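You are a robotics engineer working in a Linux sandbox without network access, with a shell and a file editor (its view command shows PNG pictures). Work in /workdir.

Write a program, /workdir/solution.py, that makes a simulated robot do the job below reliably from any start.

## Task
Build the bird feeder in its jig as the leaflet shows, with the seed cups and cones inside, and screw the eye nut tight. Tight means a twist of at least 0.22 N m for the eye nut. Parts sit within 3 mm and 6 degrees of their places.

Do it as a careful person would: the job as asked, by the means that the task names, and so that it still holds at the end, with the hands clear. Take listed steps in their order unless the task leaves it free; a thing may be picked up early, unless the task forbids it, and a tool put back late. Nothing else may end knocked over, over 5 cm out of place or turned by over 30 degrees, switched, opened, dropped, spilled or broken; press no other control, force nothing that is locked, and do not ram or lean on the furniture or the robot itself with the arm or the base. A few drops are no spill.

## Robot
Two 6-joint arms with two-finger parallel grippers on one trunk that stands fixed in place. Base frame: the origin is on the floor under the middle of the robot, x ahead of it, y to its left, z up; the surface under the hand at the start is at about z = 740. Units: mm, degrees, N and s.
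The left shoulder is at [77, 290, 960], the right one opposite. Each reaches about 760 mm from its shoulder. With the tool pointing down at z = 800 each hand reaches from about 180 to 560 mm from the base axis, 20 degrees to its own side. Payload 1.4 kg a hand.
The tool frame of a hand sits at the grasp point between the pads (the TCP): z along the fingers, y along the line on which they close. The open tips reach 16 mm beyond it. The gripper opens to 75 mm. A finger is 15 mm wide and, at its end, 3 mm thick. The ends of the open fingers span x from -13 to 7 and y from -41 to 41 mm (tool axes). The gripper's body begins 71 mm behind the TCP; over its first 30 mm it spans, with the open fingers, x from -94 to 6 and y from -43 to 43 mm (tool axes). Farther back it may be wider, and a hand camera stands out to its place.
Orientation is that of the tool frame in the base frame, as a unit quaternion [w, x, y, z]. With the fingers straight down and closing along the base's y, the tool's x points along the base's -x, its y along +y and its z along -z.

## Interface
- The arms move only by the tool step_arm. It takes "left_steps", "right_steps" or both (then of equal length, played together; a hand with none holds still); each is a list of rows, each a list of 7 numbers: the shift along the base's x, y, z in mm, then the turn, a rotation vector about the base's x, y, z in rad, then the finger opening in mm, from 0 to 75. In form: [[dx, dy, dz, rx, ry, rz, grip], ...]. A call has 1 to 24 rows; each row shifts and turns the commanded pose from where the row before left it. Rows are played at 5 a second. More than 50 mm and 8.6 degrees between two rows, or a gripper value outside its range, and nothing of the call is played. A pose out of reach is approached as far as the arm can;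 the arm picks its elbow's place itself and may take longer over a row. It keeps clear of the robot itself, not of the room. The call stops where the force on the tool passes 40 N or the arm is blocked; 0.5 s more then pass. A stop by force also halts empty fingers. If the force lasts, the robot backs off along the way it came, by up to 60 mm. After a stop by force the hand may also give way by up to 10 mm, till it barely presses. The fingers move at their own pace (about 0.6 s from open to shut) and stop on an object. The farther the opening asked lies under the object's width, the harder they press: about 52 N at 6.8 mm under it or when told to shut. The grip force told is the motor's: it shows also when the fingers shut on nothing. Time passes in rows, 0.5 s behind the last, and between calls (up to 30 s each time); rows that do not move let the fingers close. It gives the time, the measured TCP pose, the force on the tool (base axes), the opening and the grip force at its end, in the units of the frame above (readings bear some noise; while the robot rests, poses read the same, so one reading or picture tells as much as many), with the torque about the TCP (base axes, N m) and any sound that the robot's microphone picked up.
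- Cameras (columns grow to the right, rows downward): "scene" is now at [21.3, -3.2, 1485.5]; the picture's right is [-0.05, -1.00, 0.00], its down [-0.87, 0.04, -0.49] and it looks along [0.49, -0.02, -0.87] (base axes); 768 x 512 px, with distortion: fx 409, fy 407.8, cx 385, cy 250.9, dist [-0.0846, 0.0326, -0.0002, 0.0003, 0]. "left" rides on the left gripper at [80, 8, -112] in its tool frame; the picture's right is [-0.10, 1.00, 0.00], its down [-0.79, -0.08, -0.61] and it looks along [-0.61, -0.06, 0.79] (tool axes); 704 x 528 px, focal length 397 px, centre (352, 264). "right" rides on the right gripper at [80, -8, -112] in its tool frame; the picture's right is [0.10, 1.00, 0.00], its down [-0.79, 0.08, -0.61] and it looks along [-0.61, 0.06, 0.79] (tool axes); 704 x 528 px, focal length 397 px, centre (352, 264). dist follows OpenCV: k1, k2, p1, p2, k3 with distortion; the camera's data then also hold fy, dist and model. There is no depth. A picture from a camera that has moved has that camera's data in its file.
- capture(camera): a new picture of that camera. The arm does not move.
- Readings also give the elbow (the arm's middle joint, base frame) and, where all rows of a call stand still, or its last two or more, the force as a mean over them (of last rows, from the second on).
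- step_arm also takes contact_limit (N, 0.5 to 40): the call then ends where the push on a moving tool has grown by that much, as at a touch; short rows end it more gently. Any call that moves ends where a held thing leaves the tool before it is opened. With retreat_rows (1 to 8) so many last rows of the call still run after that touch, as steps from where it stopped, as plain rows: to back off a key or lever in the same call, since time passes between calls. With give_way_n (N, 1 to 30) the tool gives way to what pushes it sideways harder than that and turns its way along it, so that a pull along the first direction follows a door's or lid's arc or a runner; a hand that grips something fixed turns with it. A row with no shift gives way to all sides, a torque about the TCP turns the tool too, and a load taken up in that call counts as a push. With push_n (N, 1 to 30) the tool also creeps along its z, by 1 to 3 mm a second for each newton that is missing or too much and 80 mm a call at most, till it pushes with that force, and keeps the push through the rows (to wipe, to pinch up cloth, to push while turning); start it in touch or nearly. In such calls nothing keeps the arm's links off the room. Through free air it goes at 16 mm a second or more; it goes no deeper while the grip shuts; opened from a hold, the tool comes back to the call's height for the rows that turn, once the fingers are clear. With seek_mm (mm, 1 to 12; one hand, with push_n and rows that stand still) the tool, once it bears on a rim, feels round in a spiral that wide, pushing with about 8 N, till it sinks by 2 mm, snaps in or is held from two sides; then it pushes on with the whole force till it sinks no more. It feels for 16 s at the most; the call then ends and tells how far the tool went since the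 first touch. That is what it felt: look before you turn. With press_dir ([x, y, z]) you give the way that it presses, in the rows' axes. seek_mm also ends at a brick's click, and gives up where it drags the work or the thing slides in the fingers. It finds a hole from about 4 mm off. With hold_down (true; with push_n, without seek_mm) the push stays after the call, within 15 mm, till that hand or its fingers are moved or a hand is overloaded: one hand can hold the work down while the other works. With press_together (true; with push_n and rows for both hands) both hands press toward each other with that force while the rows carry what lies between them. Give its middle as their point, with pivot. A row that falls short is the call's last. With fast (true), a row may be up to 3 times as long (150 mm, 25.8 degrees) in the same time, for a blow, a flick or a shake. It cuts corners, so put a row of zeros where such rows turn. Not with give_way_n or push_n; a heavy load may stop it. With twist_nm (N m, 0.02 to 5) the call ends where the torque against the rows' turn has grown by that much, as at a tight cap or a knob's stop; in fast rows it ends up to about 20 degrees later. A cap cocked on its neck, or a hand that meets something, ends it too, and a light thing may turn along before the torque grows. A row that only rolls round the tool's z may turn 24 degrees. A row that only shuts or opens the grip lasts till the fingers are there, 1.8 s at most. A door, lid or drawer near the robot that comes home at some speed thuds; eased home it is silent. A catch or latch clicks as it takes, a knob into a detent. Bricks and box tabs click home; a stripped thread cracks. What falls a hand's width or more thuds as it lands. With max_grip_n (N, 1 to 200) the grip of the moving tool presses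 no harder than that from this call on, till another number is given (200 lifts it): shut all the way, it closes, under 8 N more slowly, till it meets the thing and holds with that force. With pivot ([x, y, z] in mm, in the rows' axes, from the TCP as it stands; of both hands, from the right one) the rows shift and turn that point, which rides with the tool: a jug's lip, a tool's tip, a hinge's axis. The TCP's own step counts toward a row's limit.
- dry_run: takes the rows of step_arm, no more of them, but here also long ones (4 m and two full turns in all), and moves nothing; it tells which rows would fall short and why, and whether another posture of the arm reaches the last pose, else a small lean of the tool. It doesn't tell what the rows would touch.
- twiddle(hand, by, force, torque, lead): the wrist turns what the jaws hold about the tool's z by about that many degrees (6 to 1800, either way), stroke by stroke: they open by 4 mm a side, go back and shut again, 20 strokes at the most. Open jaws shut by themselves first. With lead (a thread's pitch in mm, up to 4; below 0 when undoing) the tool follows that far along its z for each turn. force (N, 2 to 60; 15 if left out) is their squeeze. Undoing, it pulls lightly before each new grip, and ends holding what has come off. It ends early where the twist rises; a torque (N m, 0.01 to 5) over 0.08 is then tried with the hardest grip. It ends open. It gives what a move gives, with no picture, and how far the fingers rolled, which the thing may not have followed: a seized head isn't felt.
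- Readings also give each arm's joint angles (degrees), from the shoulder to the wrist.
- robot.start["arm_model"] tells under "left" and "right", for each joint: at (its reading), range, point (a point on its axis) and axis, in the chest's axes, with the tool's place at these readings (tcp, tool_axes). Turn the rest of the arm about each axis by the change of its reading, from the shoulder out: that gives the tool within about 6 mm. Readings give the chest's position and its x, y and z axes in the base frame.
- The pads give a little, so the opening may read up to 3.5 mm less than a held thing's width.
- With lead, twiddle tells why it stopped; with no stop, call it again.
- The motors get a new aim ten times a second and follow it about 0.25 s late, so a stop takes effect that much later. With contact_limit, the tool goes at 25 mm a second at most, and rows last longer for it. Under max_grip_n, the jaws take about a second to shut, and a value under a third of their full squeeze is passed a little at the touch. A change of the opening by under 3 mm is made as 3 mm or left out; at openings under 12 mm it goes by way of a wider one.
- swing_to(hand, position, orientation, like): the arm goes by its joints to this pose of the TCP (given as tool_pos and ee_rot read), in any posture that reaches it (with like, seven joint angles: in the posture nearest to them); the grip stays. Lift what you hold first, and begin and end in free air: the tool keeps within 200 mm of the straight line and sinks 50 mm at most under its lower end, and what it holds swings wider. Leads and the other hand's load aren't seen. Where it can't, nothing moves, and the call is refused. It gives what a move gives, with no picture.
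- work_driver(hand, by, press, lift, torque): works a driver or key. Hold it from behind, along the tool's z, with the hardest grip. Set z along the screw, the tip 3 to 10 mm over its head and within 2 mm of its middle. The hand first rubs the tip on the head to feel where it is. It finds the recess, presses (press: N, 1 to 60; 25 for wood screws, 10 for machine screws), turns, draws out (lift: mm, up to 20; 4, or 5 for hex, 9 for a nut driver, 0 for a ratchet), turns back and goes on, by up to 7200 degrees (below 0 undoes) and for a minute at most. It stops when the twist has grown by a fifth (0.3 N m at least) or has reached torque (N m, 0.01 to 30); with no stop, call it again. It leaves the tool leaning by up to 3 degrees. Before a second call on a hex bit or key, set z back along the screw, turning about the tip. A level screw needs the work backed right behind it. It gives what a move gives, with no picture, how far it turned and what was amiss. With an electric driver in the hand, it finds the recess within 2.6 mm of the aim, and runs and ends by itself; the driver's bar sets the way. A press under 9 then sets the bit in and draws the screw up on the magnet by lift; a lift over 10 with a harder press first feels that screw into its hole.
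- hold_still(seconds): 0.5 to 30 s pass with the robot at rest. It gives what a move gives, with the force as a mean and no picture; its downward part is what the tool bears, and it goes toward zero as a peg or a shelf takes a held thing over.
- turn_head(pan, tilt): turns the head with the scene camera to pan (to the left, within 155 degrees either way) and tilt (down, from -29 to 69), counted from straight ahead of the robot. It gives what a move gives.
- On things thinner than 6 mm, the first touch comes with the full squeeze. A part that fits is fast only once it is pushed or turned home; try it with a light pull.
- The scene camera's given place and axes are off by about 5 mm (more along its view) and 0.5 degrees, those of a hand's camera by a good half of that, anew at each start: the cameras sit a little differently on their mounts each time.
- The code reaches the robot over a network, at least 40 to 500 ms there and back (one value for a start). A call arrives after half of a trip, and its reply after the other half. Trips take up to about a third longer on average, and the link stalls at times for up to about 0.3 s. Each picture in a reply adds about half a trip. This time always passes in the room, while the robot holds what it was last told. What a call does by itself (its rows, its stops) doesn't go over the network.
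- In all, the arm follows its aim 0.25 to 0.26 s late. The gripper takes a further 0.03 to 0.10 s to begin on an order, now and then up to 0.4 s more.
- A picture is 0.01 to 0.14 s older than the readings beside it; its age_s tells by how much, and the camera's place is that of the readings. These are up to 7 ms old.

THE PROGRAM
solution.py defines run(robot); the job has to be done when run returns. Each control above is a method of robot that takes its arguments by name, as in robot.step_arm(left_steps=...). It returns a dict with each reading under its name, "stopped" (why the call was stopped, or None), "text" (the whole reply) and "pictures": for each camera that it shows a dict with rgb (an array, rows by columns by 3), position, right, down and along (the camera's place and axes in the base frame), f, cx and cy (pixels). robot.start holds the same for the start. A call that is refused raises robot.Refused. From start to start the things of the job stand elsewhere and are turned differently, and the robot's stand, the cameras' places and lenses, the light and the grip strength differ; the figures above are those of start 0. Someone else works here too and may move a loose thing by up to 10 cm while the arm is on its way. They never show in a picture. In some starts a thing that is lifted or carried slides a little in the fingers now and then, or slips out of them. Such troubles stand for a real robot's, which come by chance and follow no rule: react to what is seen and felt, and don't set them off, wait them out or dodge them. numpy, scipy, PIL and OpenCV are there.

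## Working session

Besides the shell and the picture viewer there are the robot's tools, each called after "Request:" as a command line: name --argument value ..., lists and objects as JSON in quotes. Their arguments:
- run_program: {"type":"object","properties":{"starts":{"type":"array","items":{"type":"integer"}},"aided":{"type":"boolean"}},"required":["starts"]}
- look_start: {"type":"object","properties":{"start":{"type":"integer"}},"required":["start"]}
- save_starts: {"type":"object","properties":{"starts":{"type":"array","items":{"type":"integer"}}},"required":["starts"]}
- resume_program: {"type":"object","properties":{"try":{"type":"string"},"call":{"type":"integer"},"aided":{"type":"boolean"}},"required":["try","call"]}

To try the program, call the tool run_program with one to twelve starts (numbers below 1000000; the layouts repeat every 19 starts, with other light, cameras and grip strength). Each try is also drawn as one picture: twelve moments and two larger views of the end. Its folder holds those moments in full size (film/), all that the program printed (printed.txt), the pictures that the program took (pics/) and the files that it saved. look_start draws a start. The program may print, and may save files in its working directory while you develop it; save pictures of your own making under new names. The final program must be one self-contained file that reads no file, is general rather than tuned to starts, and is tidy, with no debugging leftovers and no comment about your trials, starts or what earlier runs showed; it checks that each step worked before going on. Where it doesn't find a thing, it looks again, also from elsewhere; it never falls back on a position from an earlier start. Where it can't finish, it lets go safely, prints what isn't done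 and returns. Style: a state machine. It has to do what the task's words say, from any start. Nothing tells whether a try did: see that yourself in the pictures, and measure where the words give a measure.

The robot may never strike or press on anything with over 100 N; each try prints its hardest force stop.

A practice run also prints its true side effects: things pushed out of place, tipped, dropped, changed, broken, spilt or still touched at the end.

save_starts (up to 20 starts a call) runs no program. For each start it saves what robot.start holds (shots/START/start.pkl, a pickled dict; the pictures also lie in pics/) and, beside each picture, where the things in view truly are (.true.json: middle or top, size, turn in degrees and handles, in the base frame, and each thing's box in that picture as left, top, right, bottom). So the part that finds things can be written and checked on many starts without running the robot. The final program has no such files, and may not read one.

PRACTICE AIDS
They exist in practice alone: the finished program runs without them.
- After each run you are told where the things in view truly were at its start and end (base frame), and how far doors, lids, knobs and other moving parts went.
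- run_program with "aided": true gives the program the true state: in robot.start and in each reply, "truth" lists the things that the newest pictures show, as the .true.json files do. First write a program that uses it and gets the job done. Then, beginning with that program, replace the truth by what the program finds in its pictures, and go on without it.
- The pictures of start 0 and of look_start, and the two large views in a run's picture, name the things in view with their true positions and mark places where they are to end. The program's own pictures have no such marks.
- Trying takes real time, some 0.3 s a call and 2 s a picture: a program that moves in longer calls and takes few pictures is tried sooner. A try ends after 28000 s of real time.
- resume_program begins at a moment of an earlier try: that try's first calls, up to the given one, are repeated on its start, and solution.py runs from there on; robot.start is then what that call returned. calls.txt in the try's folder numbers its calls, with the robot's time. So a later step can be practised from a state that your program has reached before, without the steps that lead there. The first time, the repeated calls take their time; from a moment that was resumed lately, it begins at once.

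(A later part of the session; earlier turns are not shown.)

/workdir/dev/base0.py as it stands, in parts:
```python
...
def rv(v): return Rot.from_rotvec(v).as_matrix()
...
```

```bash
cd /workdir; cut -c1-150 runs/005_start7/printed.txt | head -62; cat > dev/mos.py <<'EOF'
import cv2,sys,glob,numpy as np
def mosaic(fs,out,n=4,s=.5,crop=None):
    ims=[]
    for f in fs:
        i=cv2.imread(f); 
        if 'scene' in f: i=cv2.resize(i,(704,528))
        if crop: i=i[crop[1]:crop[3],crop[0]:crop[2]]
        i=cv2.resize(i,None,fx=s,fy=s,interpolation=cv2.INTER_AREA)
        cv2.putText(i,f.split('/')[-1][:-4],(5,14),0,.5,(0,255,255),1); ims.append(i)
    while len(ims)%n: ims.append(ims[0]*0)
    cv2.imwrite(out,np.vstack([np.hstack(ims[i:i+n]) for i in range(0,len(ims),n)]))
if __name__=='__main__':
    fs=sorted(glob.glob(sys.argv[1]+'/pics/*.png')); fs=[f for f in fs if int(sys.argv[2])<=int(f.split('/')[-1].split('_')[0])<=int(sys.argv[3])]
    mosaic(fs,'/workdir/pics/m.png',int(sys.argv[4]) if len(sys.argv)>4 else 4,float(sys.argv[5]) if len(sys.argv)>5 else .5,(0,0,704,400))
EOF
python3 dev/mos.py runs/005_start7 1 200 4 .5
```

```text
left [ 300  400 1000] err [ 1.1  1.2 -0.4] dq [-0.17 -0.15  0.18 -0.61  0.28  1.09] F [-1.9, -0.5, -1.3] None 
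right [ 300 -200 1000] err [ 2.9 -0.2 -0.4] dq [-0.2   0.22 -0.22 -0.48 -0.31 -1.57] F [-1.6, -0.4, -0.7] None 
right [371.69   0.   963.9 ] err [ 0.71 -0.6   2.4 ] dq [-0.4  -0.27 -0.1  -0.1  -0.95 -1.27] F [-1.0, -1.1, -1.0] None 
right [411.48 -40.74 968.72] err [0.92 0.74 0.68] dq [ 0.09 -0.63  0.91 -1.15  0.69  1.88] F [-2.5, -0.9, -1.9] None 
right [ 435.   -108.75  941.24] err [-1.9  -3.35 -2.54] dq [ 0.19  0.39 -0.31  0.65  1.54  2.27] F [3.2, 1.0, 0.7] None 
right [330.42 -16.23 888.09] err [1.18 3.03 1.41] dq [-0.01  0.01 -0.23 -0.51 -0.67 -1.1 ] F [-1.2, -1.9, -0.2] None 
right [300 -40 900] err [-0.4  5.2  0.5] dq [ 0.07  0.48 -0.76 -0.24 -1.33 -1.82] F [0.7, 1.2, -0.8] None 
right [322.15   0.   850.  ] err [-6.35 -2.3  -1.  ] dq [ 0.01 -0.28 -0.16  1.85 -1.53 -0.44] F [0.6, -0.9, 0.0] None 
right [340.5  -48.92 839.11] err [-2.   -1.98 -2.31] dq [ 0.38  0.51 -0.66  1.71  1.23  1.67] F [1.5, 1.1, 0.0] None 
right [ 300 -200  980] err [ 6.5  2.  -2.4] dq [ 0.05 -0.44  0.71 -2.32  0.38  0.84] F [-2.0, -0.4, -1.9] None 
right [ 415.2  -225.    945.26] err [-4.9   2.1  -0.66] dq [ 0.17 -0.27  0.53  0.5  -0.4   1.02] F [-2.9, -0.5, -0.2] None 
right [ 435 -300  960] err [-0.6  1.9  0.8] dq [ 0.02 -0.01 -0.25  0.12 -0.47  1.36] F [-2.6, -0.5, -0.2] None 
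right [ 424.44 -284.9   942.95] err [-5.24 -3.7  -1.85] dq [0.23 0.07 0.1  0.75 1.87 1.75] F [1.8, -0.3, 0.3] None 
right [ 406.   -304.67  927.23] err [-5.4  -2.53 -2.53] dq [ 0.27  0.04 -0.08  1.27  1.9  -0.2 ] F [1.7, -1.8, 0.8] None 
right [ 416.48 -380.87  895.52] err [0.62 3.37 2.18] dq [-0.13 -0.39  0.23 -0.2  -1.41  0.73] F [-1.6, 0.4, 0.2] None 
right [ 435 -400  950] err [3.8 1.6 0. ] dq [ 0.17 -0.57  0.7  -1.32 -0.89 -1.77] F [-4.2, 1.2, -1.3] None 
right [ 415.2  -330.    905.26] err [-4.6   3.   -0.26] dq [ 0.51  0.36 -0.4   1.55  0.15 -0.09] F [2.3, 0.4, 0.9] None 
right [ 384.5  -466.34  878.09] err [ 0.1  -2.76 -0.29] dq [ 0.11 -0.33  0.46 -1.38  1.13  2.82] F [-2.1, 1.7, 0.2] None 
right [ 411.37 -427.9   887.19] err [ 2.53  1.1  -0.49] dq [ 0.15 -0.39  0.65 -1.21 -0.79 -1.77] F [-2.2, 0.8, -1.1] None 
right [ 295.81 -330.    887.19] err [-2.51  0.8  -0.39] dq [ 0.25  0.39 -0.2   0.75  0.51  1.26] F [1.4, -0.3, 0.6] None 
right [ 300.88 -385.    825.17] err [-8.78  2.7   1.23] dq [ 0.22 -0.24 -0.24  2.59  0.82  1.43] F [0.8, -0.6, 0.7] None 
right [ 300.88 -290.    825.17] err [-3.28  1.1  -0.97] dq [-0.17  0.1   0.11  0.51 -1.04 -1.42] F [1.4, -0.2, -0.3] None 
right [ 280.26 -119.9   852.13] err [ 1.94  2.   -0.63] dq [-0.21  0.03  0.2  -1.03 -0.68 -0.85] F [-1.2, -1.1, -0.2] None 
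right [ 300 -400 1000] err [ 4.3  2.3 -2.3] dq [ 0.41 -0.28  0.64 -1.48 -0.26  1.33] F [-0.4, 0.3, -0.7] None 
left [ 300  200 1000] err [-0.4  3.3  1.1] dq [-0.42 -0.69  0.44 -0.25 -0.07 -1.79] F [-1.9, 0.5, -0.8] None 
left [380.17  31.66 963.9 ] err [-6.07  0.64  0.5 ] dq [ 0.13 -0.66  0.83  0.45 -0.51  1.27] F [-2.6, 0.0, -1.5] None 
left [435.   108.75 941.24] err [3.1  2.05 0.36] dq [-0.09 -0.1   0.02 -0.82  1.03  2.03] F [-3.0, -0.3, -0.3] None 
left [416.47  36.76 957.77] err [-3.27  6.94 -6.67] dq [-0.14  0.71 -0.83  3.33  1.17 -2.15] F [2.2, -1.7, 0.3] None 
left [435 150 950] err [ 3.8 -3.7  1.5] dq [-0.16 -0.03 -0.1  -0.92 -1.36 -1.17] F [-2.7, 1.7, -0.7] None 
left [429.98 228.45 913.08] err [ 1.92 -2.95  2.12] dq [ 0.02  0.18 -0.77 -0.1  -0.54  2.32] F [-0.7, -0.6, 0.6] None 
left [397.04 200.   930.9 ] err [ 2.46  0.6  -2.1 ] dq [-0.31  0.47 -0.14 -0.51 -0.76 -2.09] F [1.1, -0.3, -0.1] None 
left [351.32 150.   832.58] err [-12.72   5.5   -3.18] dq [-0.46 -0.19 -0.08  3.48 -1.87 -1.51] F [1.8, -1.7, -0.6] None 
left [274.44 180.   841.79] err [ 4.96 -0.1  -1.19] dq [-0.2   0.04  0.28 -1.48  0.47  0.05] F [0.7, -1.1, 0.1] None 
left [264.65 186.47 841.84] err [ 1.25  0.63 -0.24] dq [-0.03  0.43 -0.34 -0.06  0.66  1.63] F [1.1, -0.9, -0.3] None 
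left [300 350 900] err [ 3.6 -2.3 -0.2] dq [-0.18 -0.06 -0.13 -0.79 -1.03  0.75] F [-1.4, -0.6, -0.7] None 
left [322.1  466.15 885.26] err [-4.7   0.75 -2.56] dq [-0.01 -0.2   0.93 -0.62  0.99  1.51] F [-1.8, -0.9, -1.3] None 
left [233.53 446.65 831.84] err [-3.53 -3.15 -1.84] dq [-0.16  0.26  0.09  0.98 -0.72 -2.05] F [0.6, 0.8, -0.1] None 
left [363.12 360.   851.84] err [ 3.28 -0.1  -0.04] dq [-0.11  0.06  0.09 -0.9  -0.65 -0.67] F [-0.8, 0.2, 0.7] None 
left [300 300 900] err [ 4.7 -1.2 -3.1] dq [ 0.07 -0.17  0.68 -2.   -0.59 -1.07] F [-0.9, -0.1, -1.5] None 
left [302. 300. 900.] err [ 0.1 -1.6 -0.9] dq [ 0.14 -0.34  0.51 -0.63 -0.46 -0.43] F [-2.0, -0.5, -0.7] None 
left [304. 300. 900.] err [-0.1 -1.3 -0.9] dq [ 0.08 -0.27  0.45 -0.51 -0.46 -0.49] F [-2.2, 0.5, -1.2] None 
left [306. 300. 900.] err [ 0.4 -1.4 -1.4] dq [ 0.1  -0.13  0.41 -0.62 -0.46 -0.47] F [-1.9, -0.6, -0.1] None 
left [308. 300. 900.] err [ 0.7 -1.4 -0.8] dq [ 0.1  -0.21  0.35 -0.58 -0.46 -0.47] F [-2.5, -0.4, -1.1] None 
left [306. 300. 900.] err [ 1.2 -1.1 -1.5] dq [ 0.02  0.04  0.25 -0.63 -0.46 -0.43] F [1.0, 0.4, 0.6] None 
left [304. 300. 900.] err [ 1.1 -1.3 -2.2] dq [ 0.08  0.28  0.19 -0.58 -0.46 -0.49] F [1.1, -0.1, -0.4] None 
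left [302. 300. 900.] err [ 1.6 -1.  -2.2] dq [ 0.01  0.49 -0.03 -0.47 -0.45 -0.45] F [1.8, -0.4, -1.1] None 
left [300. 300. 900.] err [ 0.8 -0.7 -2.1] dq [-0.    0.32  0.14 -0.46 -0.34 -0.35] F [0.9, 0.2, -0.2] None 
left [298. 300. 900.] err [ 1.6 -0.7 -1.3] dq [-0.    0.32 -0.07 -0.37 -0.34 -0.34] F [1.0, -1.1, 1.4] None 
left [296. 300. 900.] err [ 1.  -0.6 -1.3] dq [-0.02  0.2   0.07 -0.38 -0.34 -0.36] F [1.6, -0.3, -0.9] None 
left [294. 300. 900.] err [ 0.4 -1.  -1.7] dq [ 0.08  0.32  0.08 -0.28 -0.34 -0.38] F [2.2, -0.4, -0.4] None 
left [292. 300. 900.] err [ 0.1 -0.6 -1.5] dq [-0.02  0.24  0.12 -0.24 -0.34 -0.37] F [2.0, -0.5, 0.5] None 
left [300. 300. 900.] err [-1.  -1.4 -1.6] dq [ 0.17 -0.2   0.58 -0.5  -0.34 -0.4 ] F [-1.5, -0.5, -0.7] None 
left [300. 302. 900.] err [-0.8 -1.4 -1.5] dq [ 0.12 -0.16  0.51 -0.46 -0.34 -0.11] F [-1.5, 0.3, 0.1] None 
left [300. 304. 900.] err [-0.5 -1.5 -1.6] dq [ 0.06 -0.09  0.46 -0.48 -0.34  0.29] F [-0.1, -0.1, 0.2] None 
left [300. 306. 900.] err [-0.5 -1.4 -1.5] dq [ 0.02 -0.1   0.45 -0.46 -0.35  0.37] F [-1.9, -1.3, -0.1] None 
left [300. 308. 900.] err [-0.4 -1.1 -1.5] dq [-0.04 -0.07  0.42 -0.45 -0.35  0.31] F [-1.0, -0.1, 0.1] None 
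left [300. 306. 900.] err [-0.1 -0.6 -1.5] dq [-0.1  -0.01  0.35 -0.44 -0.34  0.02] F [-1.9, -0.2, -0.5] None 
left [300. 304. 900.] err [ 0.  -0.5 -1.3] dq [-0.13 -0.    0.29 -0.39 -0.46 -0.36] F [-0.9, 0.2, 0.0] None 
left [300. 302. 900.] err [ 0.1  0.3 -1.2] dq [-0.17  0.01  0.25 -0.37 -0.34 -0.74] F [-0.9, -0.3, -0.3] None 
left [300. 300. 900.] err [ 0.  -0.6 -1.3] dq [ 0.01 -0.    0.29 -0.4  -0.34 -0.56] F [0.0, 0.1, -1.2] None 
left [300. 298. 900.] err [ 0.1 -0.6 -1.4] dq [ 0.01  0.02  0.29 -0.42 -0.34 -0.56] F [-1.0, 1.0, 0.7] None 
left [300. 296. 900.] err [ 0.1 -0.5 -1.4] dq [-0.01  0.02  0.29 -0.42 -0.34 -0.58] F [-0.7, 0.0, -0.3] None 
```

View /workdir/pics/m.png

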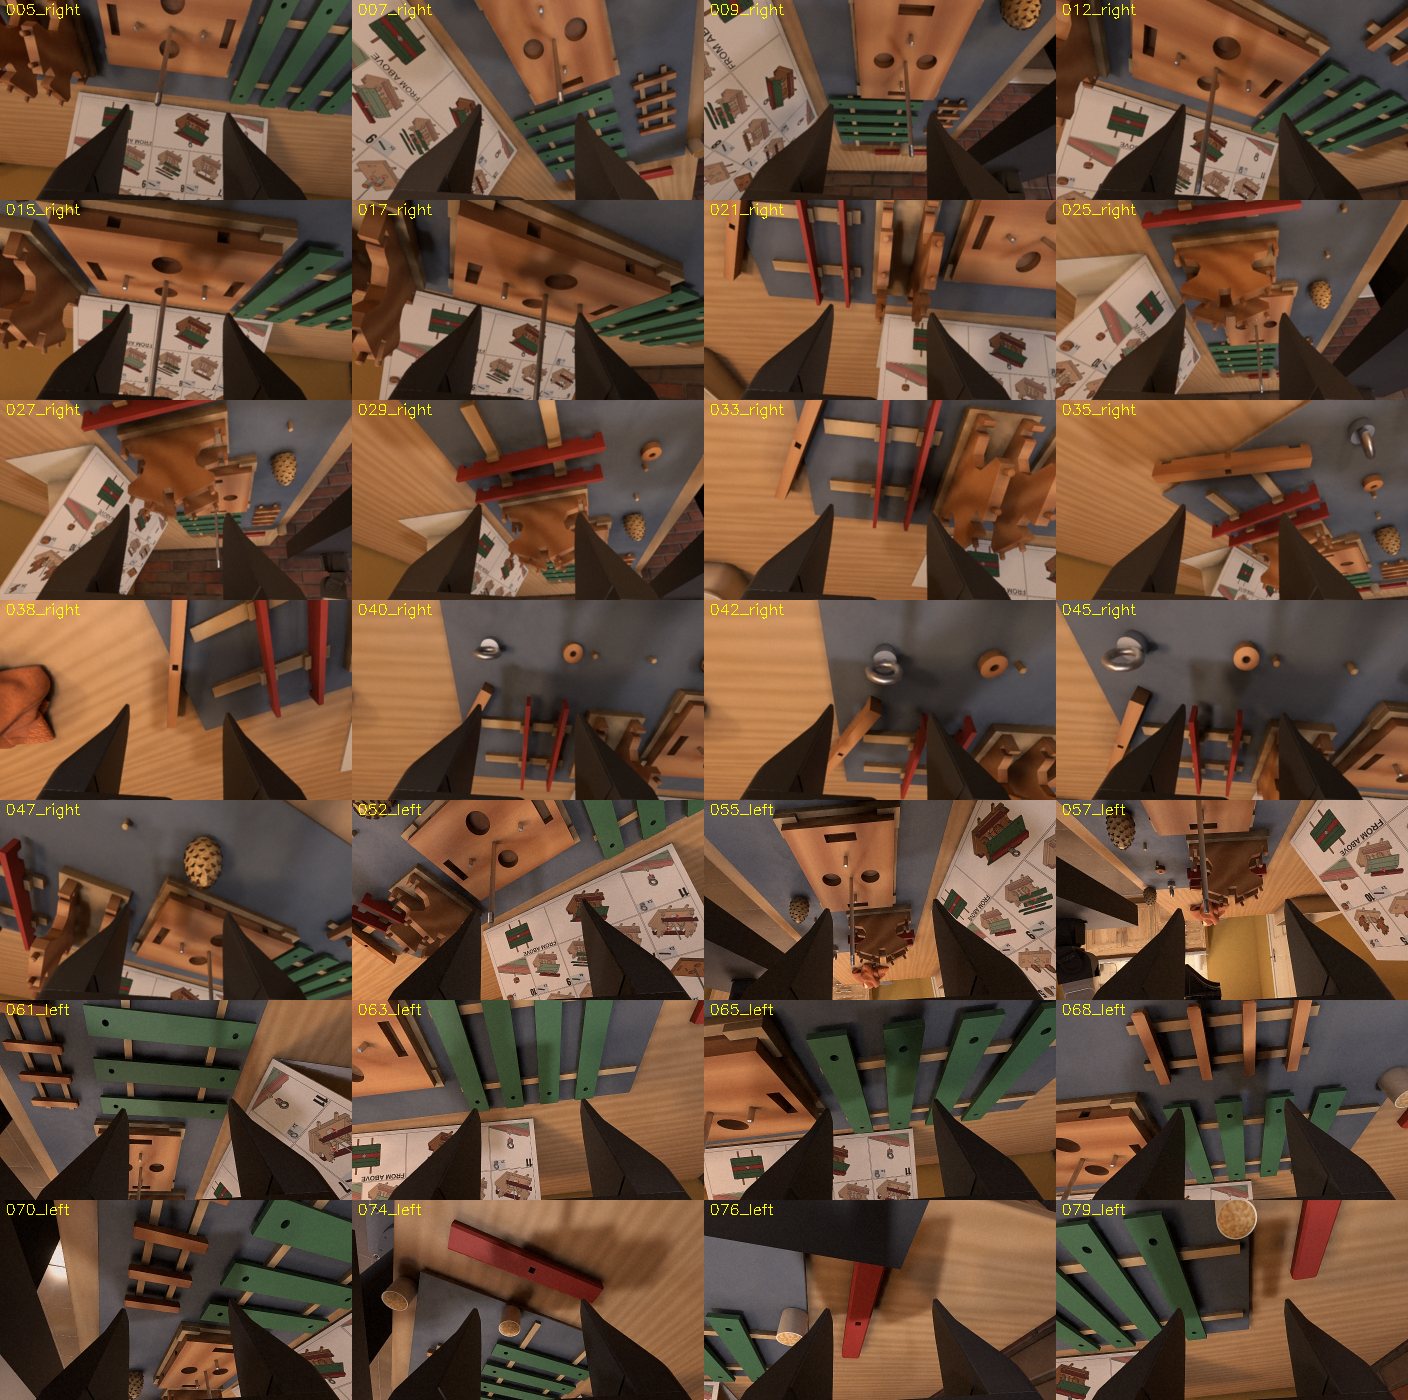

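```bash
cd /workdir; cat > dev/zoom.py <<'EOF'
import cv2,numpy as np,sys
def zoom(f,x0,y0,x1,y1,s=2,grid=True,gam=.8):
    im=cv2.imread(f) if isinstance(f,str) else f
    im=im[y0:y1,x0:x1].astype(np.float32); im=(im/max(np.percentile(im,99.5),1))**gam*250
    im=np.clip(cv2.resize(im,None,fx=s,fy=s,interpolation=cv2.INTER_CUBIC),0,255).astype(np.uint8)
    if grid:
        st=50 if s<3 else 20
        for x in range((x0//st+1)*st,x1,st):
            X=int((x-x0+.5)*s); cv2.line(im,(X,0),(X,8),(0,255,255),1); cv2.putText(im,str(x),(X+2,18),0,.4,(0,255,255),1)
        for y in range((y0//st+1)*st,y1,st):
            Y=int((y-y0+.5)*s); cv2.line(im,(0,Y),(8,Y),(0,255,255),1); cv2.putText(im,str(y),(10,Y+4),0,.4,(0,255,255),1)
    return im
def stack(ims,out='/workdir/pics/z.png',n=1):
    h=max(i.shape[0] for i in ims); w=max(i.shape[1] for i in ims)
    ims=[cv2.copyMakeBorder(i,0,(h-i.shape[0]) if n>1 else 0,0,w-i.shape[1],0) for i in ims]
    while len(ims)%n: ims.append(ims[0]*0)
    cv2.imwrite(out,np.vstack([np.hstack(ims[i:i+n]) for i in range(0,len(ims),n)]))
EOF
python3 - <<'EOF'
import sys; sys.path.insert(0,'/workdir/dev')
from zoom import *
d='runs/005_start7/pics/'
stack([zoom(d+'015_right.png',0,0,704,300),zoom(d+'055_left.png',0,0,704,380)])
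stack([zoom(d+'025_right.png',200,30,500,260,4),zoom(d+'027_right.png',200,10,500,260,4)],'pics/a.png')
EOF
```

```text
(no output)
```

View /workdir/pics/z.png

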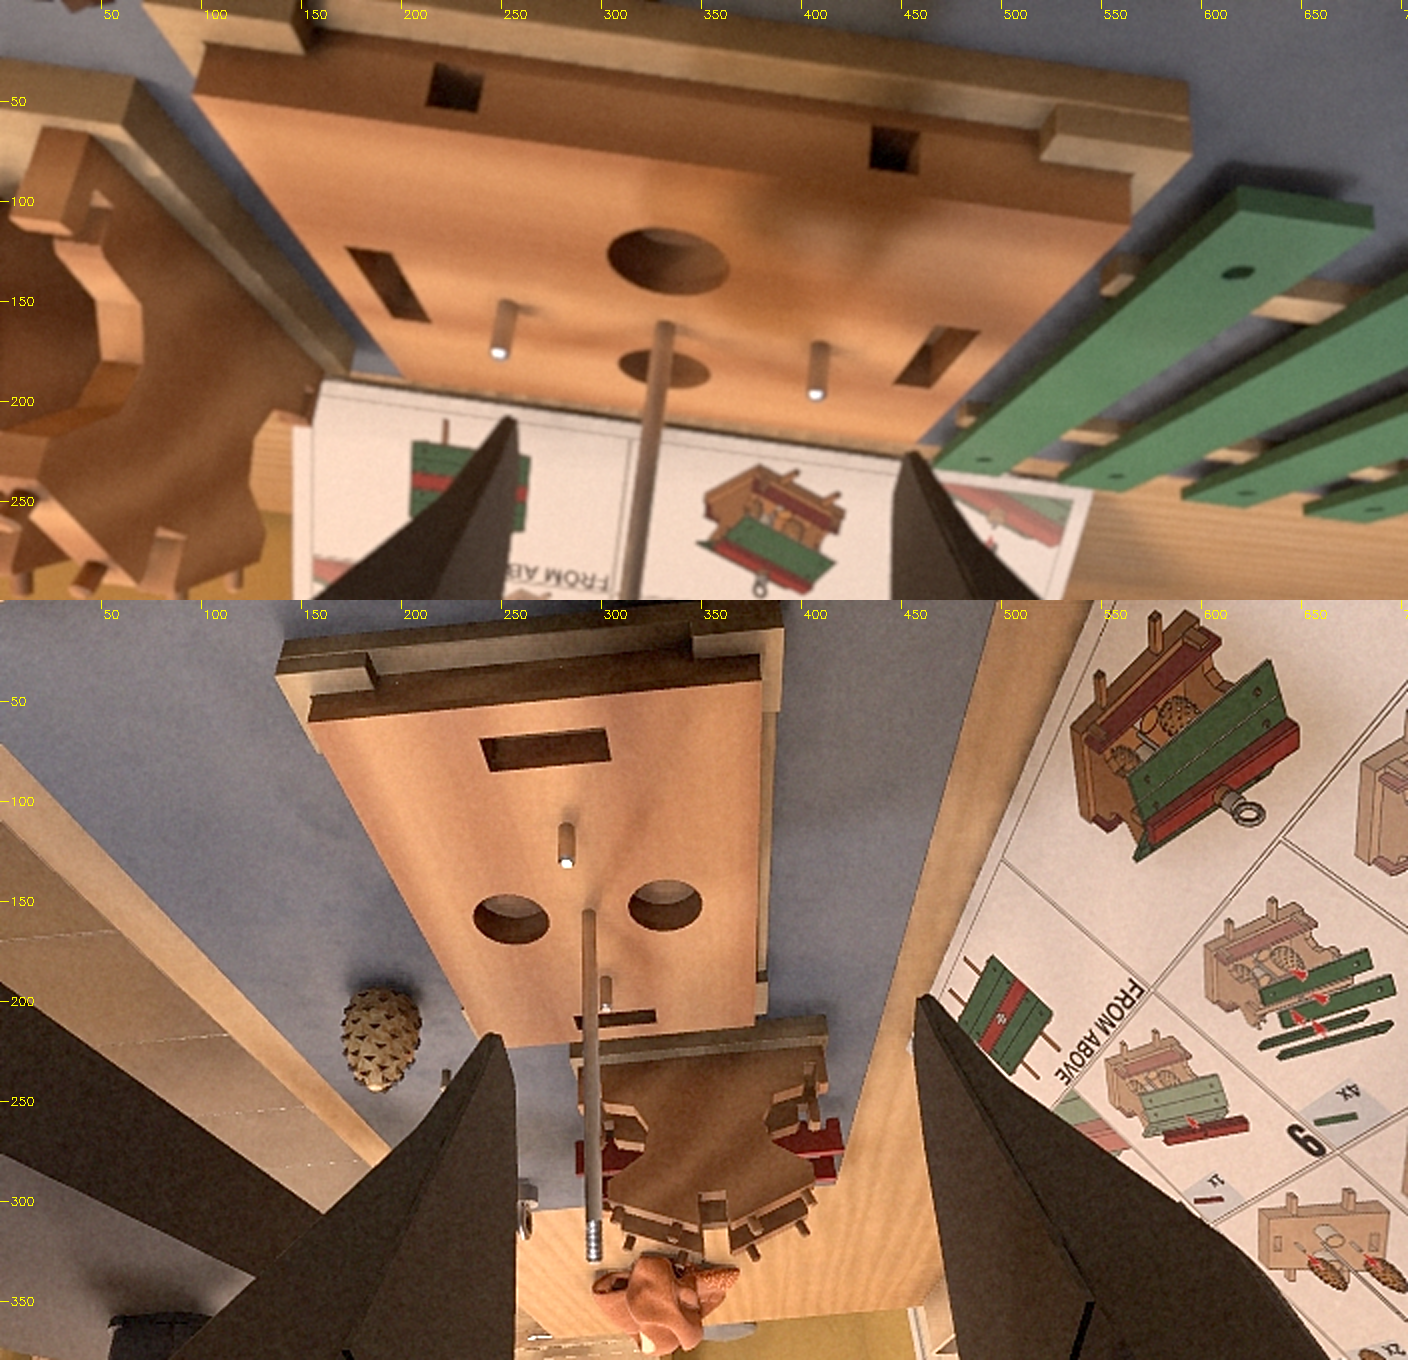

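View /workdir/pics/a.png

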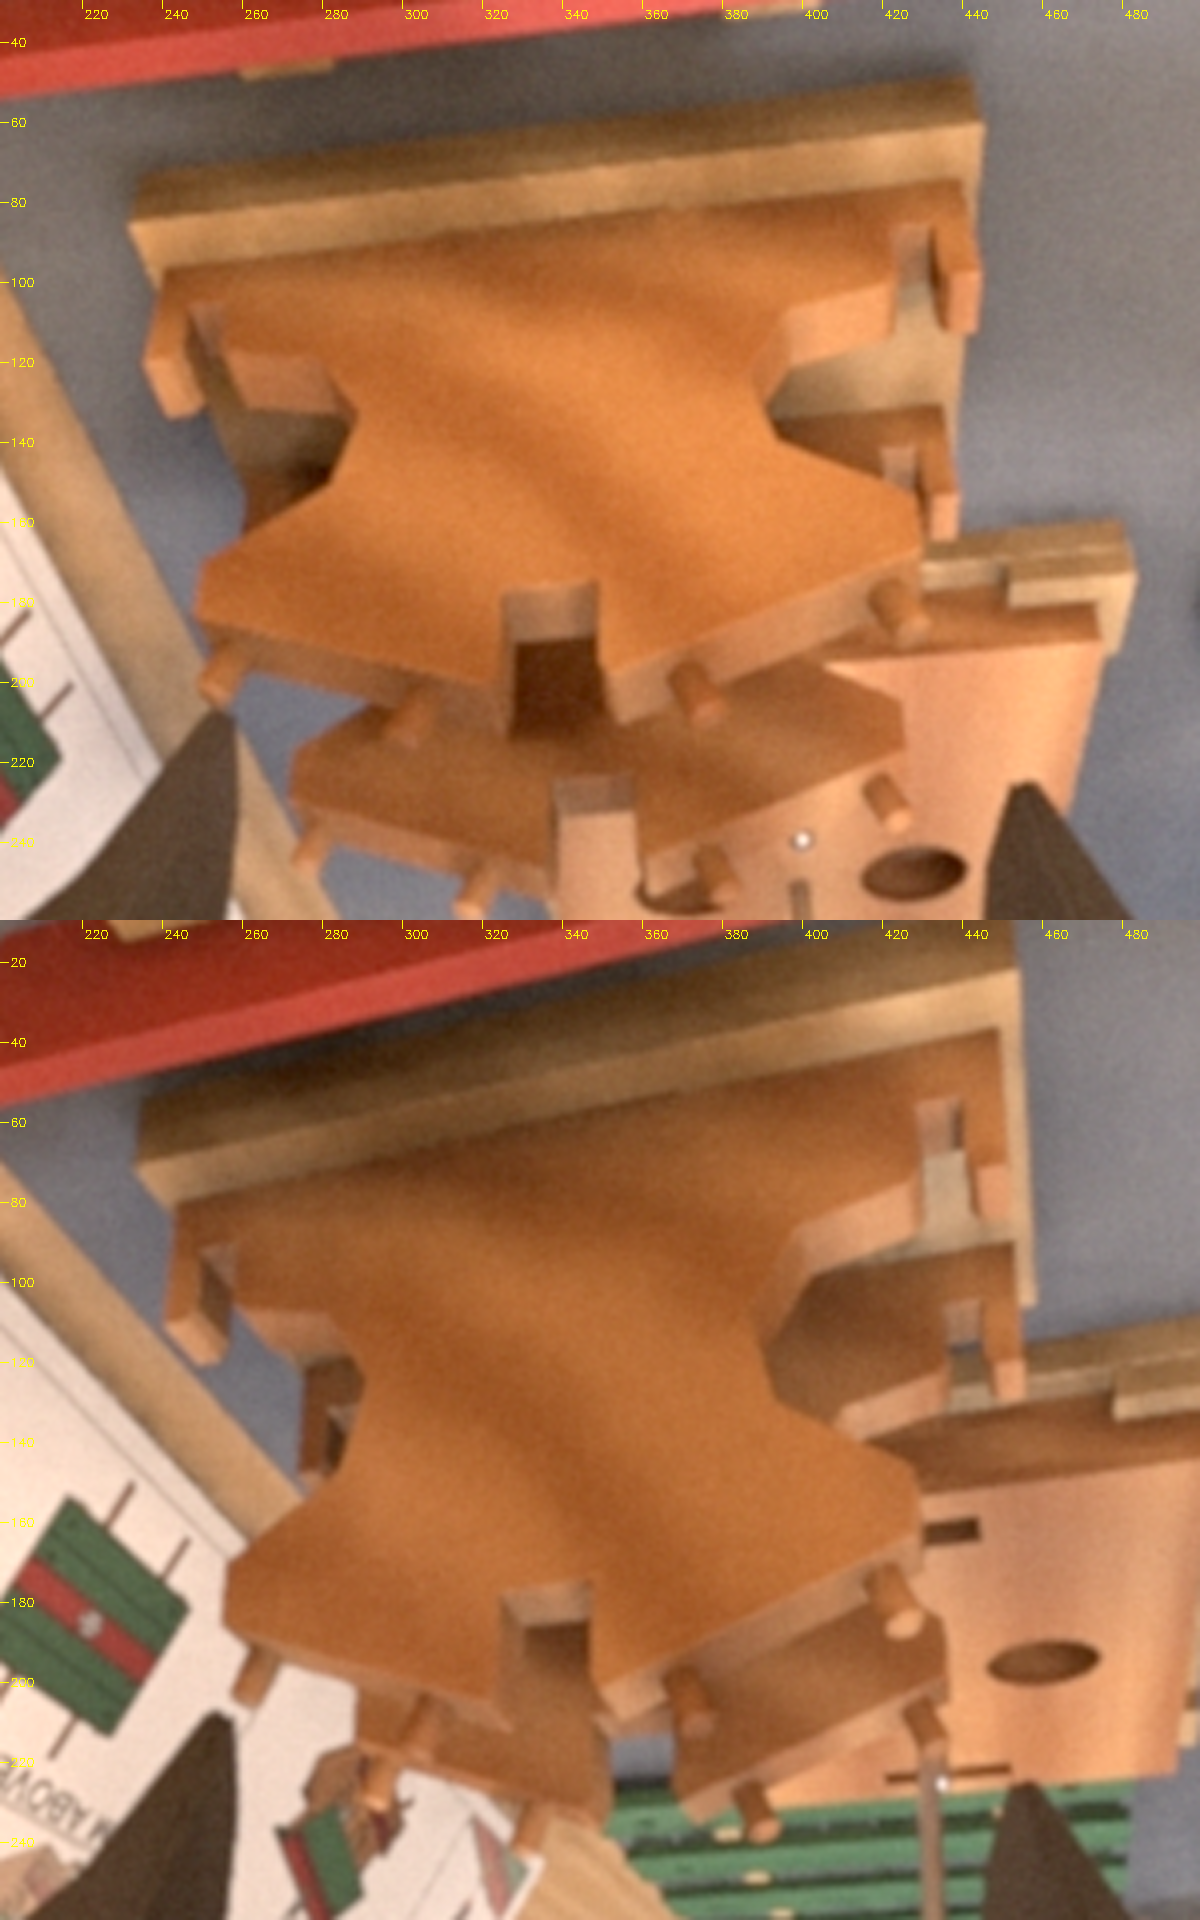

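```bash
cd /workdir; python3 - <<'EOF'
import sys; sys.path.insert(0,'/workdir/dev')
from zoom import *
d='runs/005_start7/pics/'
stack([zoom(d+'029_right.png',170,0,670,230,2.6),zoom(d+'035_right.png',170,20,670,200,2.6),zoom(d+'065_left.png',180,0,680,280,2.6)])
stack([zoom(d+'042_right.png',300,70,420,190,4),zoom(d+'045_right.png',75,40,195,160,4),zoom(d+'045_right.png',320,60,440,180,4),
zoom(d+'076_left.png',130,190,250,310,4),zoom(d+'076_left.png',250,110,370,230,4),zoom(d+'047_right.png',350,60,470,180,4),
zoom(d+'079_left.png',300,0,420,120,4),zoom(d+'079_left.png',440,60,560,180,4),zoom(d+'074_left.png',170,20,290,140,4)],'pics/a.png',3)
EOF
```

```text
(no output)
```

View /workdir/pics/z.png

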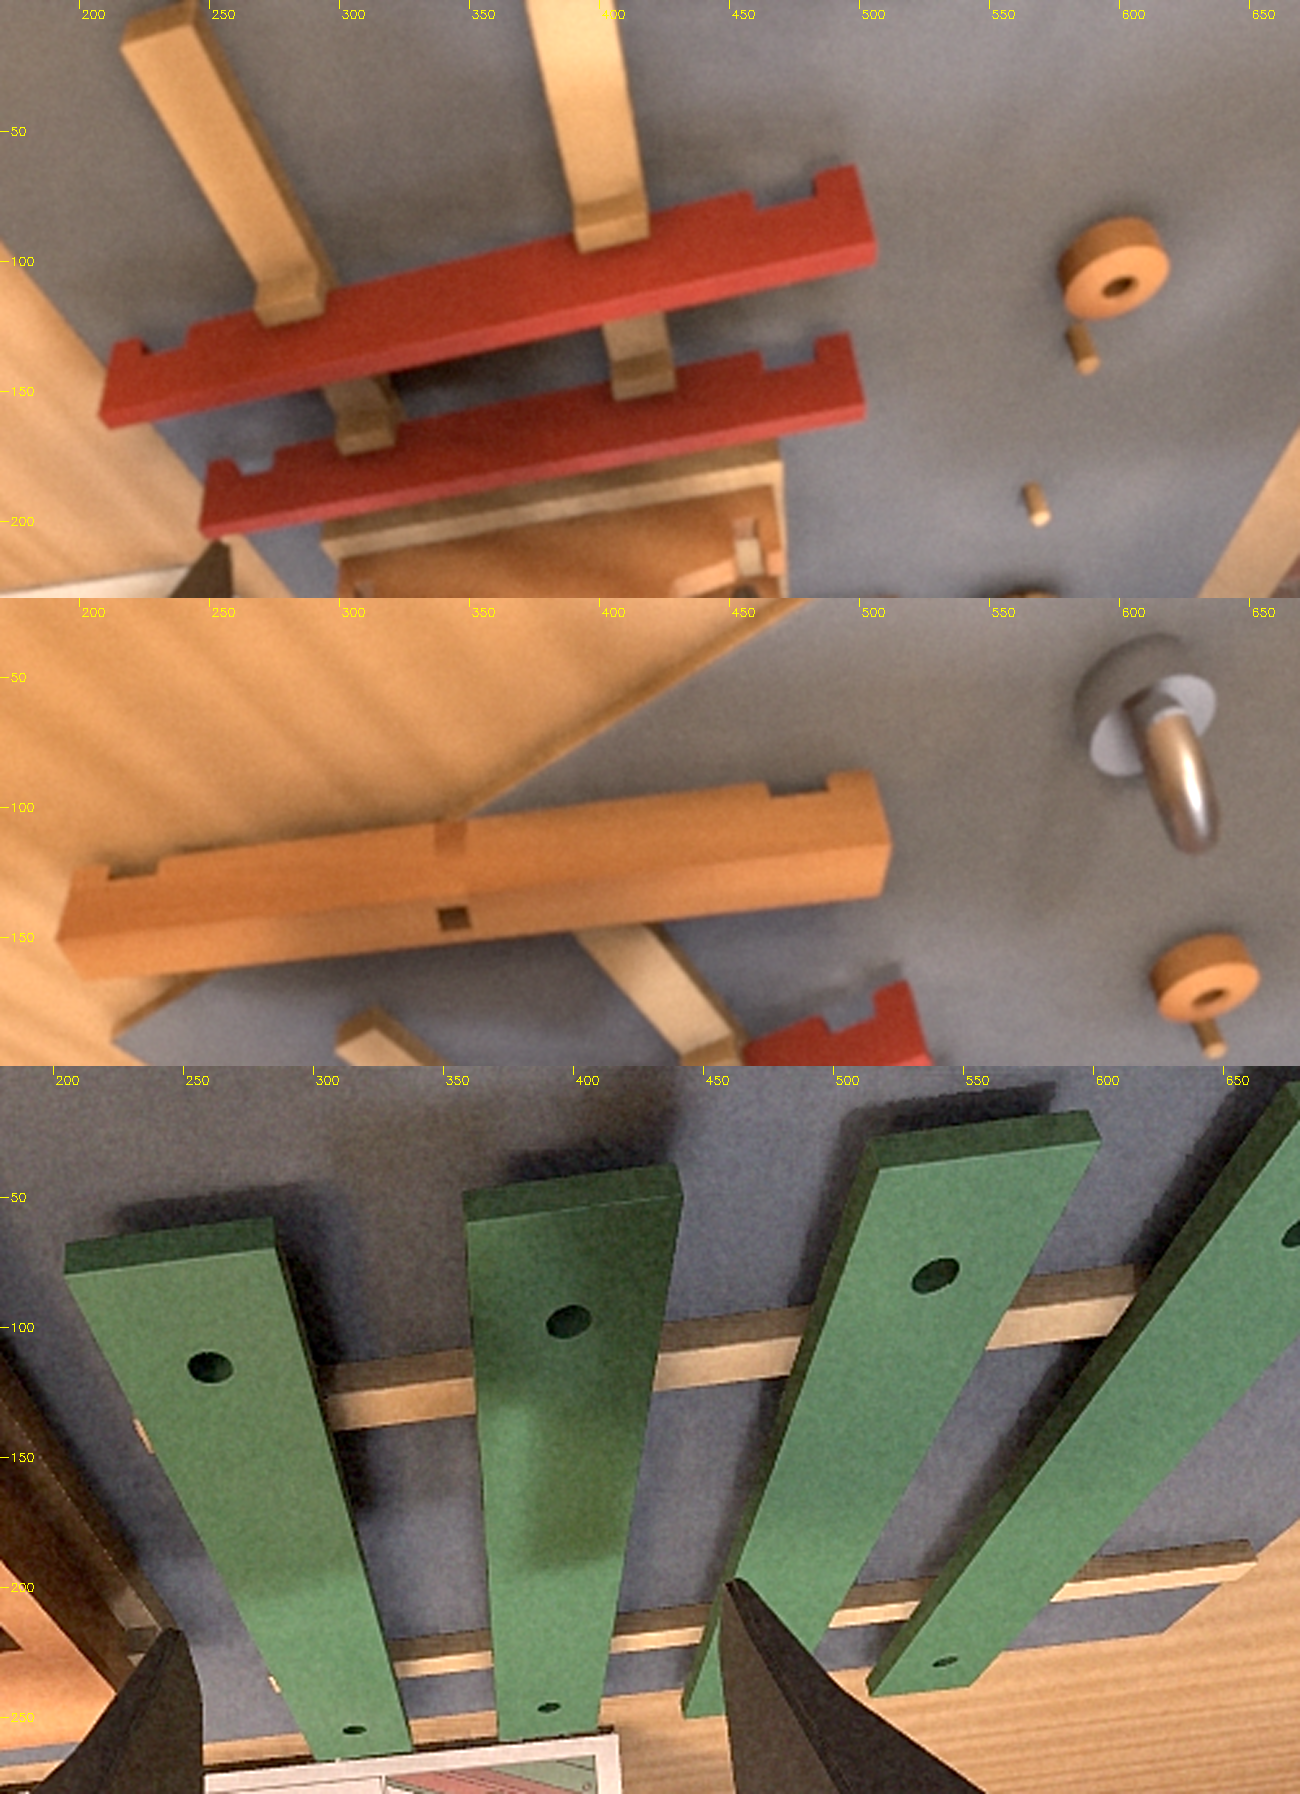

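View /workdir/pics/a.png

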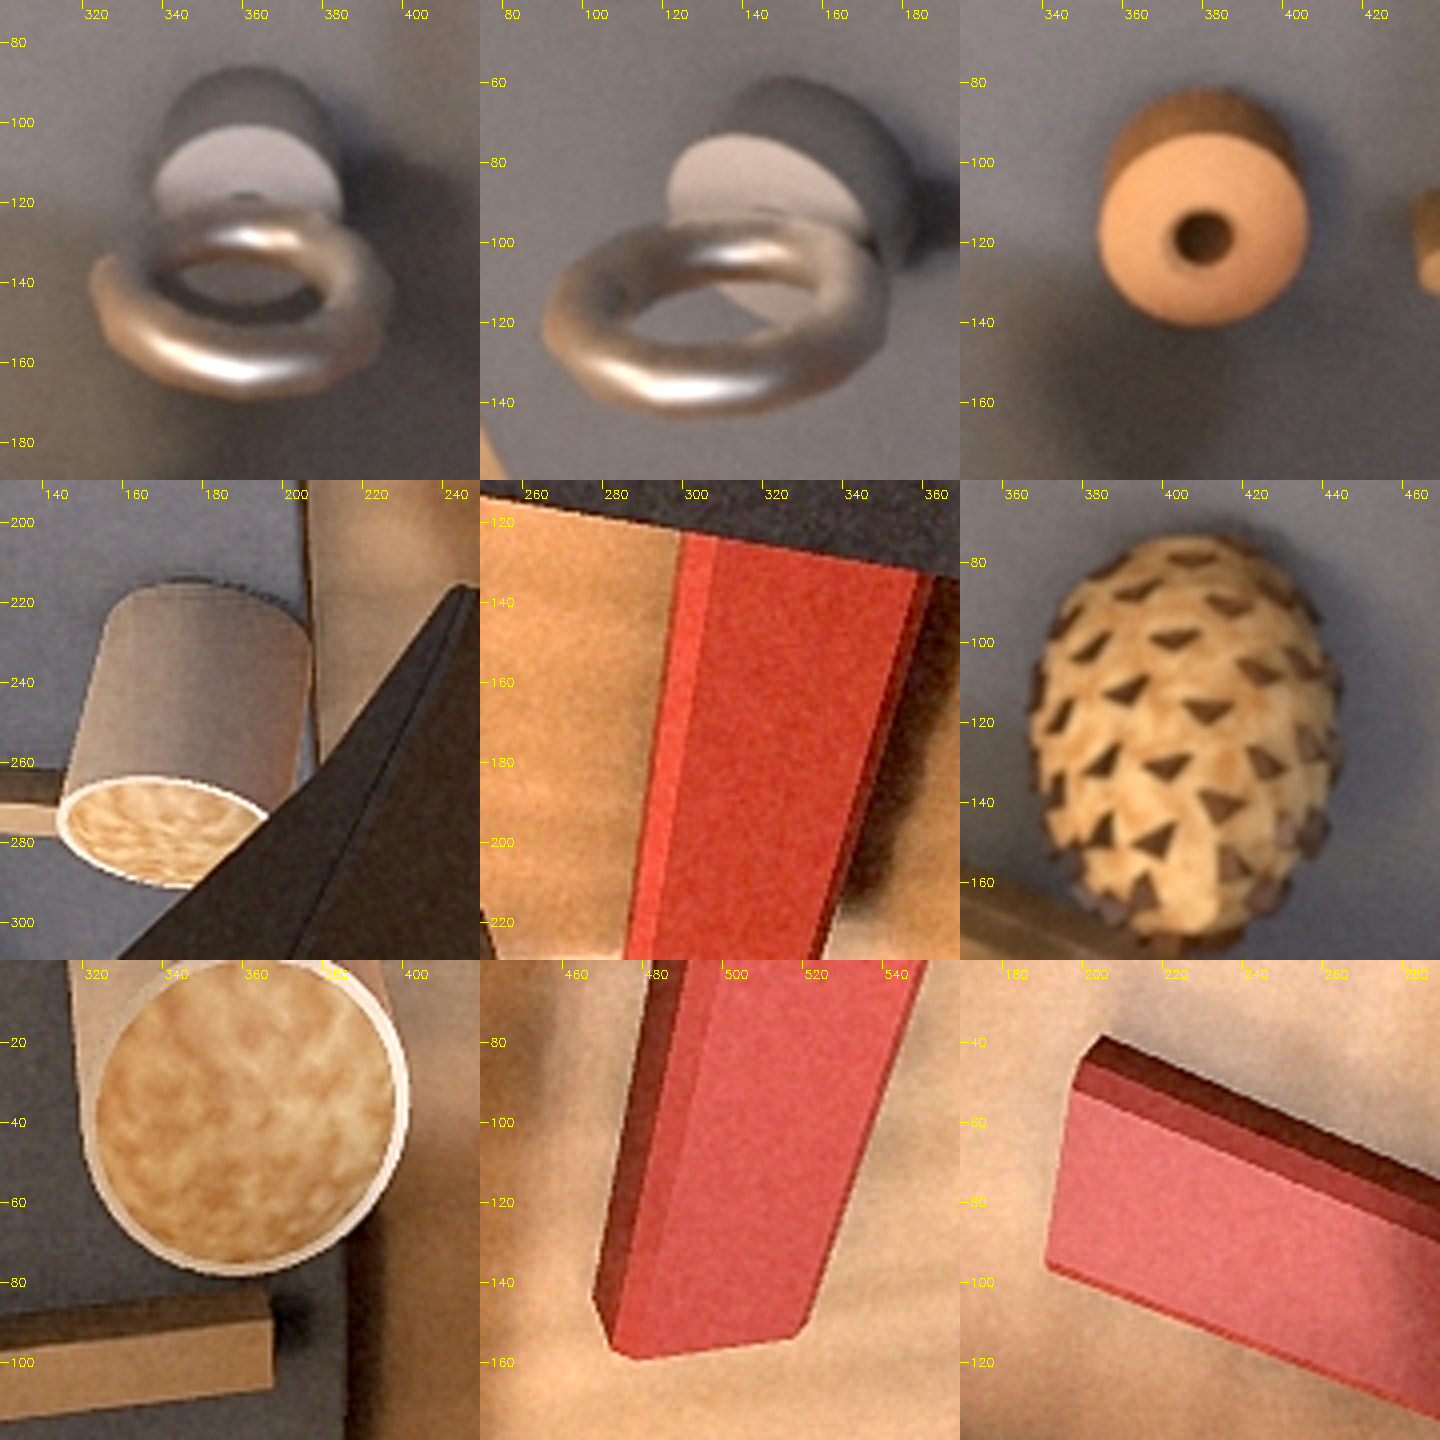

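```bash
cd /workdir; cat > dev/ba.py <<'EOF'
import sys,json; sys.path.insert(0,'/workdir/dev')
from base0 import *
from scipy.optimize import least_squares
d='runs/005_start7/pics/'
P=dict(bx=72,by=100,zt=776,x0=0,y0=0,sy=80,sx=20,sw=6,cx=35,py=42,pz=790,hy=45,hz=766,hs=5.5,rod=930,jx=80,jy=108,jz=766,sh=78,
 g0=760,po=72,pi=65,pt=790,nb=770,ni=57,nt=782,w1=40,w1z=790,w2=33,w2z=800,w3=36,w3z=820,e=60,ez=830,et=840,rn=8,rz=870,rb=848,p1=55,p1z=850,p2=25,p2z=870)
O={'015_right':[('x0-bx,y0-by,zt',96,46),('x0-bx,y0+by,zt',566,112),('-100,101,763',620,105.5),('-100,133,763',687,114.5),('-sh,117,763',619,136),('sh,117,763',492,230),('sh,177,763',558,238),('sh,237,763',623,246),
('x0,y0-py,pz',249,175.5),('x0,y0+py,pz',408,196),('x0-sx,y0-sy-sw,zt',172,123),('x0-sx,y0-sy+sw,zt',194,124),('x0+sx,y0-sy+sw,zt',215,160),('x0+sx,y0-sy-sw,zt',196,160),
('x0-sx,y0+sy-sw,zt',469,162),('x0-sx,y0+sy+sw,zt',490,164),('x0+sx,y0+sy+sw,zt',464,193),('x0+sx,y0+sy-sw,zt',446,192),
('x0-bx,y0-hy-hs,hz-hs',216,31),('x0-bx,y0-hy+hs,hz-hs',242,33),('x0-bx,y0-hy+hs,hz+hs',239,56),('x0-bx,y0-hy-hs,hz+hs',212,53),
('x0-bx,y0+hy-hs,hz-hs',436,62.5),('x0-bx,y0+hy+hs,hz-hs',460,65),('x0-bx,y0+hy+hs,hz+hs',458.5,87),('x0-bx,y0+hy-hs,hz+hs',434.5,84.5),('x0-jx,y0+jy,jz',597,77),('x0-cx,y0,zt',334,129.5),('x0+cx,y0,zt',332,184)],
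'055_left':[('x0-bx,y0+by,zt',153.5,61),('x0+bx,y0+by,zt',380.5,40.5),('x0+bx,y0-by,zt',377.5,213),('x0-sx,y0+sy+sw,zt',240,69),('x0+sx,y0+sy+sw,zt',303,64),('x0+sx,y0+sy-sw,zt',305.5,79.5),('x0-sx,y0+sy-sw,zt',245,85.5),
('x0-sx,y0-sy+sw,zt',287,207),('x0+sx,y0-sy+sw,zt',327.5,204),('x0+sx,y0-sy-sw,zt',328.5,210.5),('x0-cx,y0,zt',255.5,159),('x0+cx,y0,zt',332.5,152),('x0,y0+py,pz',283,131),('x0,y0-py,pz',303,204),('x0,y0,rod',297,328),('x0-jx,y0+jy,jz',137.5,37.5),('x0+jx,y0+jy,jz',391,14)],
'025_right':[('72,-231,g0',240.7,97.5),('-72,-231,g0',440.2,75.2),('72,-231,pt',235.7,118),('-72,-231,pt',444.7,97),('-pi,-231,pt',436.5,98),('-pi,-231,nb',432.5,86.2),('-ni,-231,nb',423.2,87),('-ni,-231,nt',423.2,100),
('-w1,-231,w1z',397.5,107.5),('-w2,-231,w2z',389.5,121),('-w3,-231,w3z',394.2,140),('-e,-231,ez',429.5,153.7),('-e,-231,et',430,165.7),('-rn,-231,rz',352.5,201),('-rn,-231,rb',349.5,175),('rn,-231,rb',325.7,178.5),('rn,-231,rz',323.7,202.5),('e,-231,et',248.7,183),('e,-231,ez',250.7,171.2),
('-p1,-225,p1z',427,187),('-p2,-225,p2z',376.5,207),('p2,-225,p2z',300.5,213),('p1,-225,p1z',254.2,202),('rn,-181,rb',338.2,225),('-rn,-181,rb',358,223),('-e,-181,et',426.2,217.5),('e,-181,et',273,230),('-72,-181,g0',435.7,131),
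('x0-bx,y0-by,zt',475.2,190.2),('x0-cx,y0,zt',428.5,248.2),('x0,y0-py,pz',400.7,239.7),('x0-jx,y0-jy,jz',484.2,173)]}
C={k:json.load(open(d+k+'.json')) for k in O}; N=list(P)
def f(x,pr=False):
    v=dict(zip(N,x)); r=[]
    for i,k in enumerate(O):
        c=C[k]; e=x[len(N)+6*i:][:6]; R=rv(e[:3])@np.array([c['right'],c['down'],c['along']]).T; p=np.array(c['position'])+e[3:]-[435,0,0]
        X=(np.array([eval(o[0],{},v) for o in O[k]],float)-p)@R
        rr=X[:,:2]/X[:,2:]*c['f']+[352,264]-np.array([o[1:] for o in O[k]]); r+=list(rr.ravel())
        if pr: print(k,np.degrees(e[:3]),e[3:],np.abs(rr).max(1).round(1))
    return np.array(r)
s=least_squares(f,np.r_[list(P.values()),np.zeros(18)],loss='soft_l1'); f(s.x,True)
print({k:round(float(v),1) for k,v in zip(N,s.x)})
EOF
python3 dev/ba.py
```

```text
015_right [-2.47 -0.76 -1.27] [-0.08 -6.57 -2.03] [0.8 0.6 0.4 1.  0.2 0.3 0.2 0.3 0.4 0.4 1.6 0.4 1.1 1.4 0.9 0.1 0.5 0.8 0.8 1.4 1.  0.5 0.4 0.6 0.6 0.7 0.3 0.9 0.3]
055_left [ 3.31 -1.3   1.47] [-5.36 -6.51  6.36] [0.5 0.1 0.7 0.9 0.5 0.3 0.5 0.6 0.2 0.  0.8 0.8 0.8 0.9 0.3 0.2 0.6]
025_right [-1.59  2.37 -0.79] [ 1.03 -5.81  5.07] [0.2 0.2 1.  0.2 1.  0.9 1.  1.  0.  0.  0.  1.2 0.9 2.2 0.4 1.1 0.8 0.1 0.3 0.1 0.6 0.7 0.1 0.9 0.5 0.5 1.  0.3 0.5 0.2 0.3 0.4]
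{'bx': 69.7, 'by': 95.1, 'zt': 778.1, 'x0': -40.7, 'y0': -25.6, 'sy': 78.1, 'sx': 20.1, 'sw': 5.7, 'cx': 32.2, 'py': 45.1, 'pz': 793.7, 'hy': 45.1, 'hz': 768.5, 'hs': 5.2, 'rod': 925.1, 'jx': 77.5, 'jy': 103.4, 'jz': 766.4, 'sh': 78.1, 'g0': 764.2, 'po': -45.2, 'pi': 65.9, 'pt': 787.4, 'nb': 775.1, 'ni': 58.3, 'nt': 788.3, 'w1': 40.2, 'w1z': 793.1, 'w2': 34.1, 'w2z': 805.3, 'w3': 36.0, 'w3z': 823.1, 'e': 55.6, 'ez': 838.0, 'et': 848.2, 'rn': 7.6, 'rz': 868.9, 'rb': 849.2, 'p1': 53.0, 'p1z': 858.5, 'p2': 22.7, 'p2z': 870.3}
```

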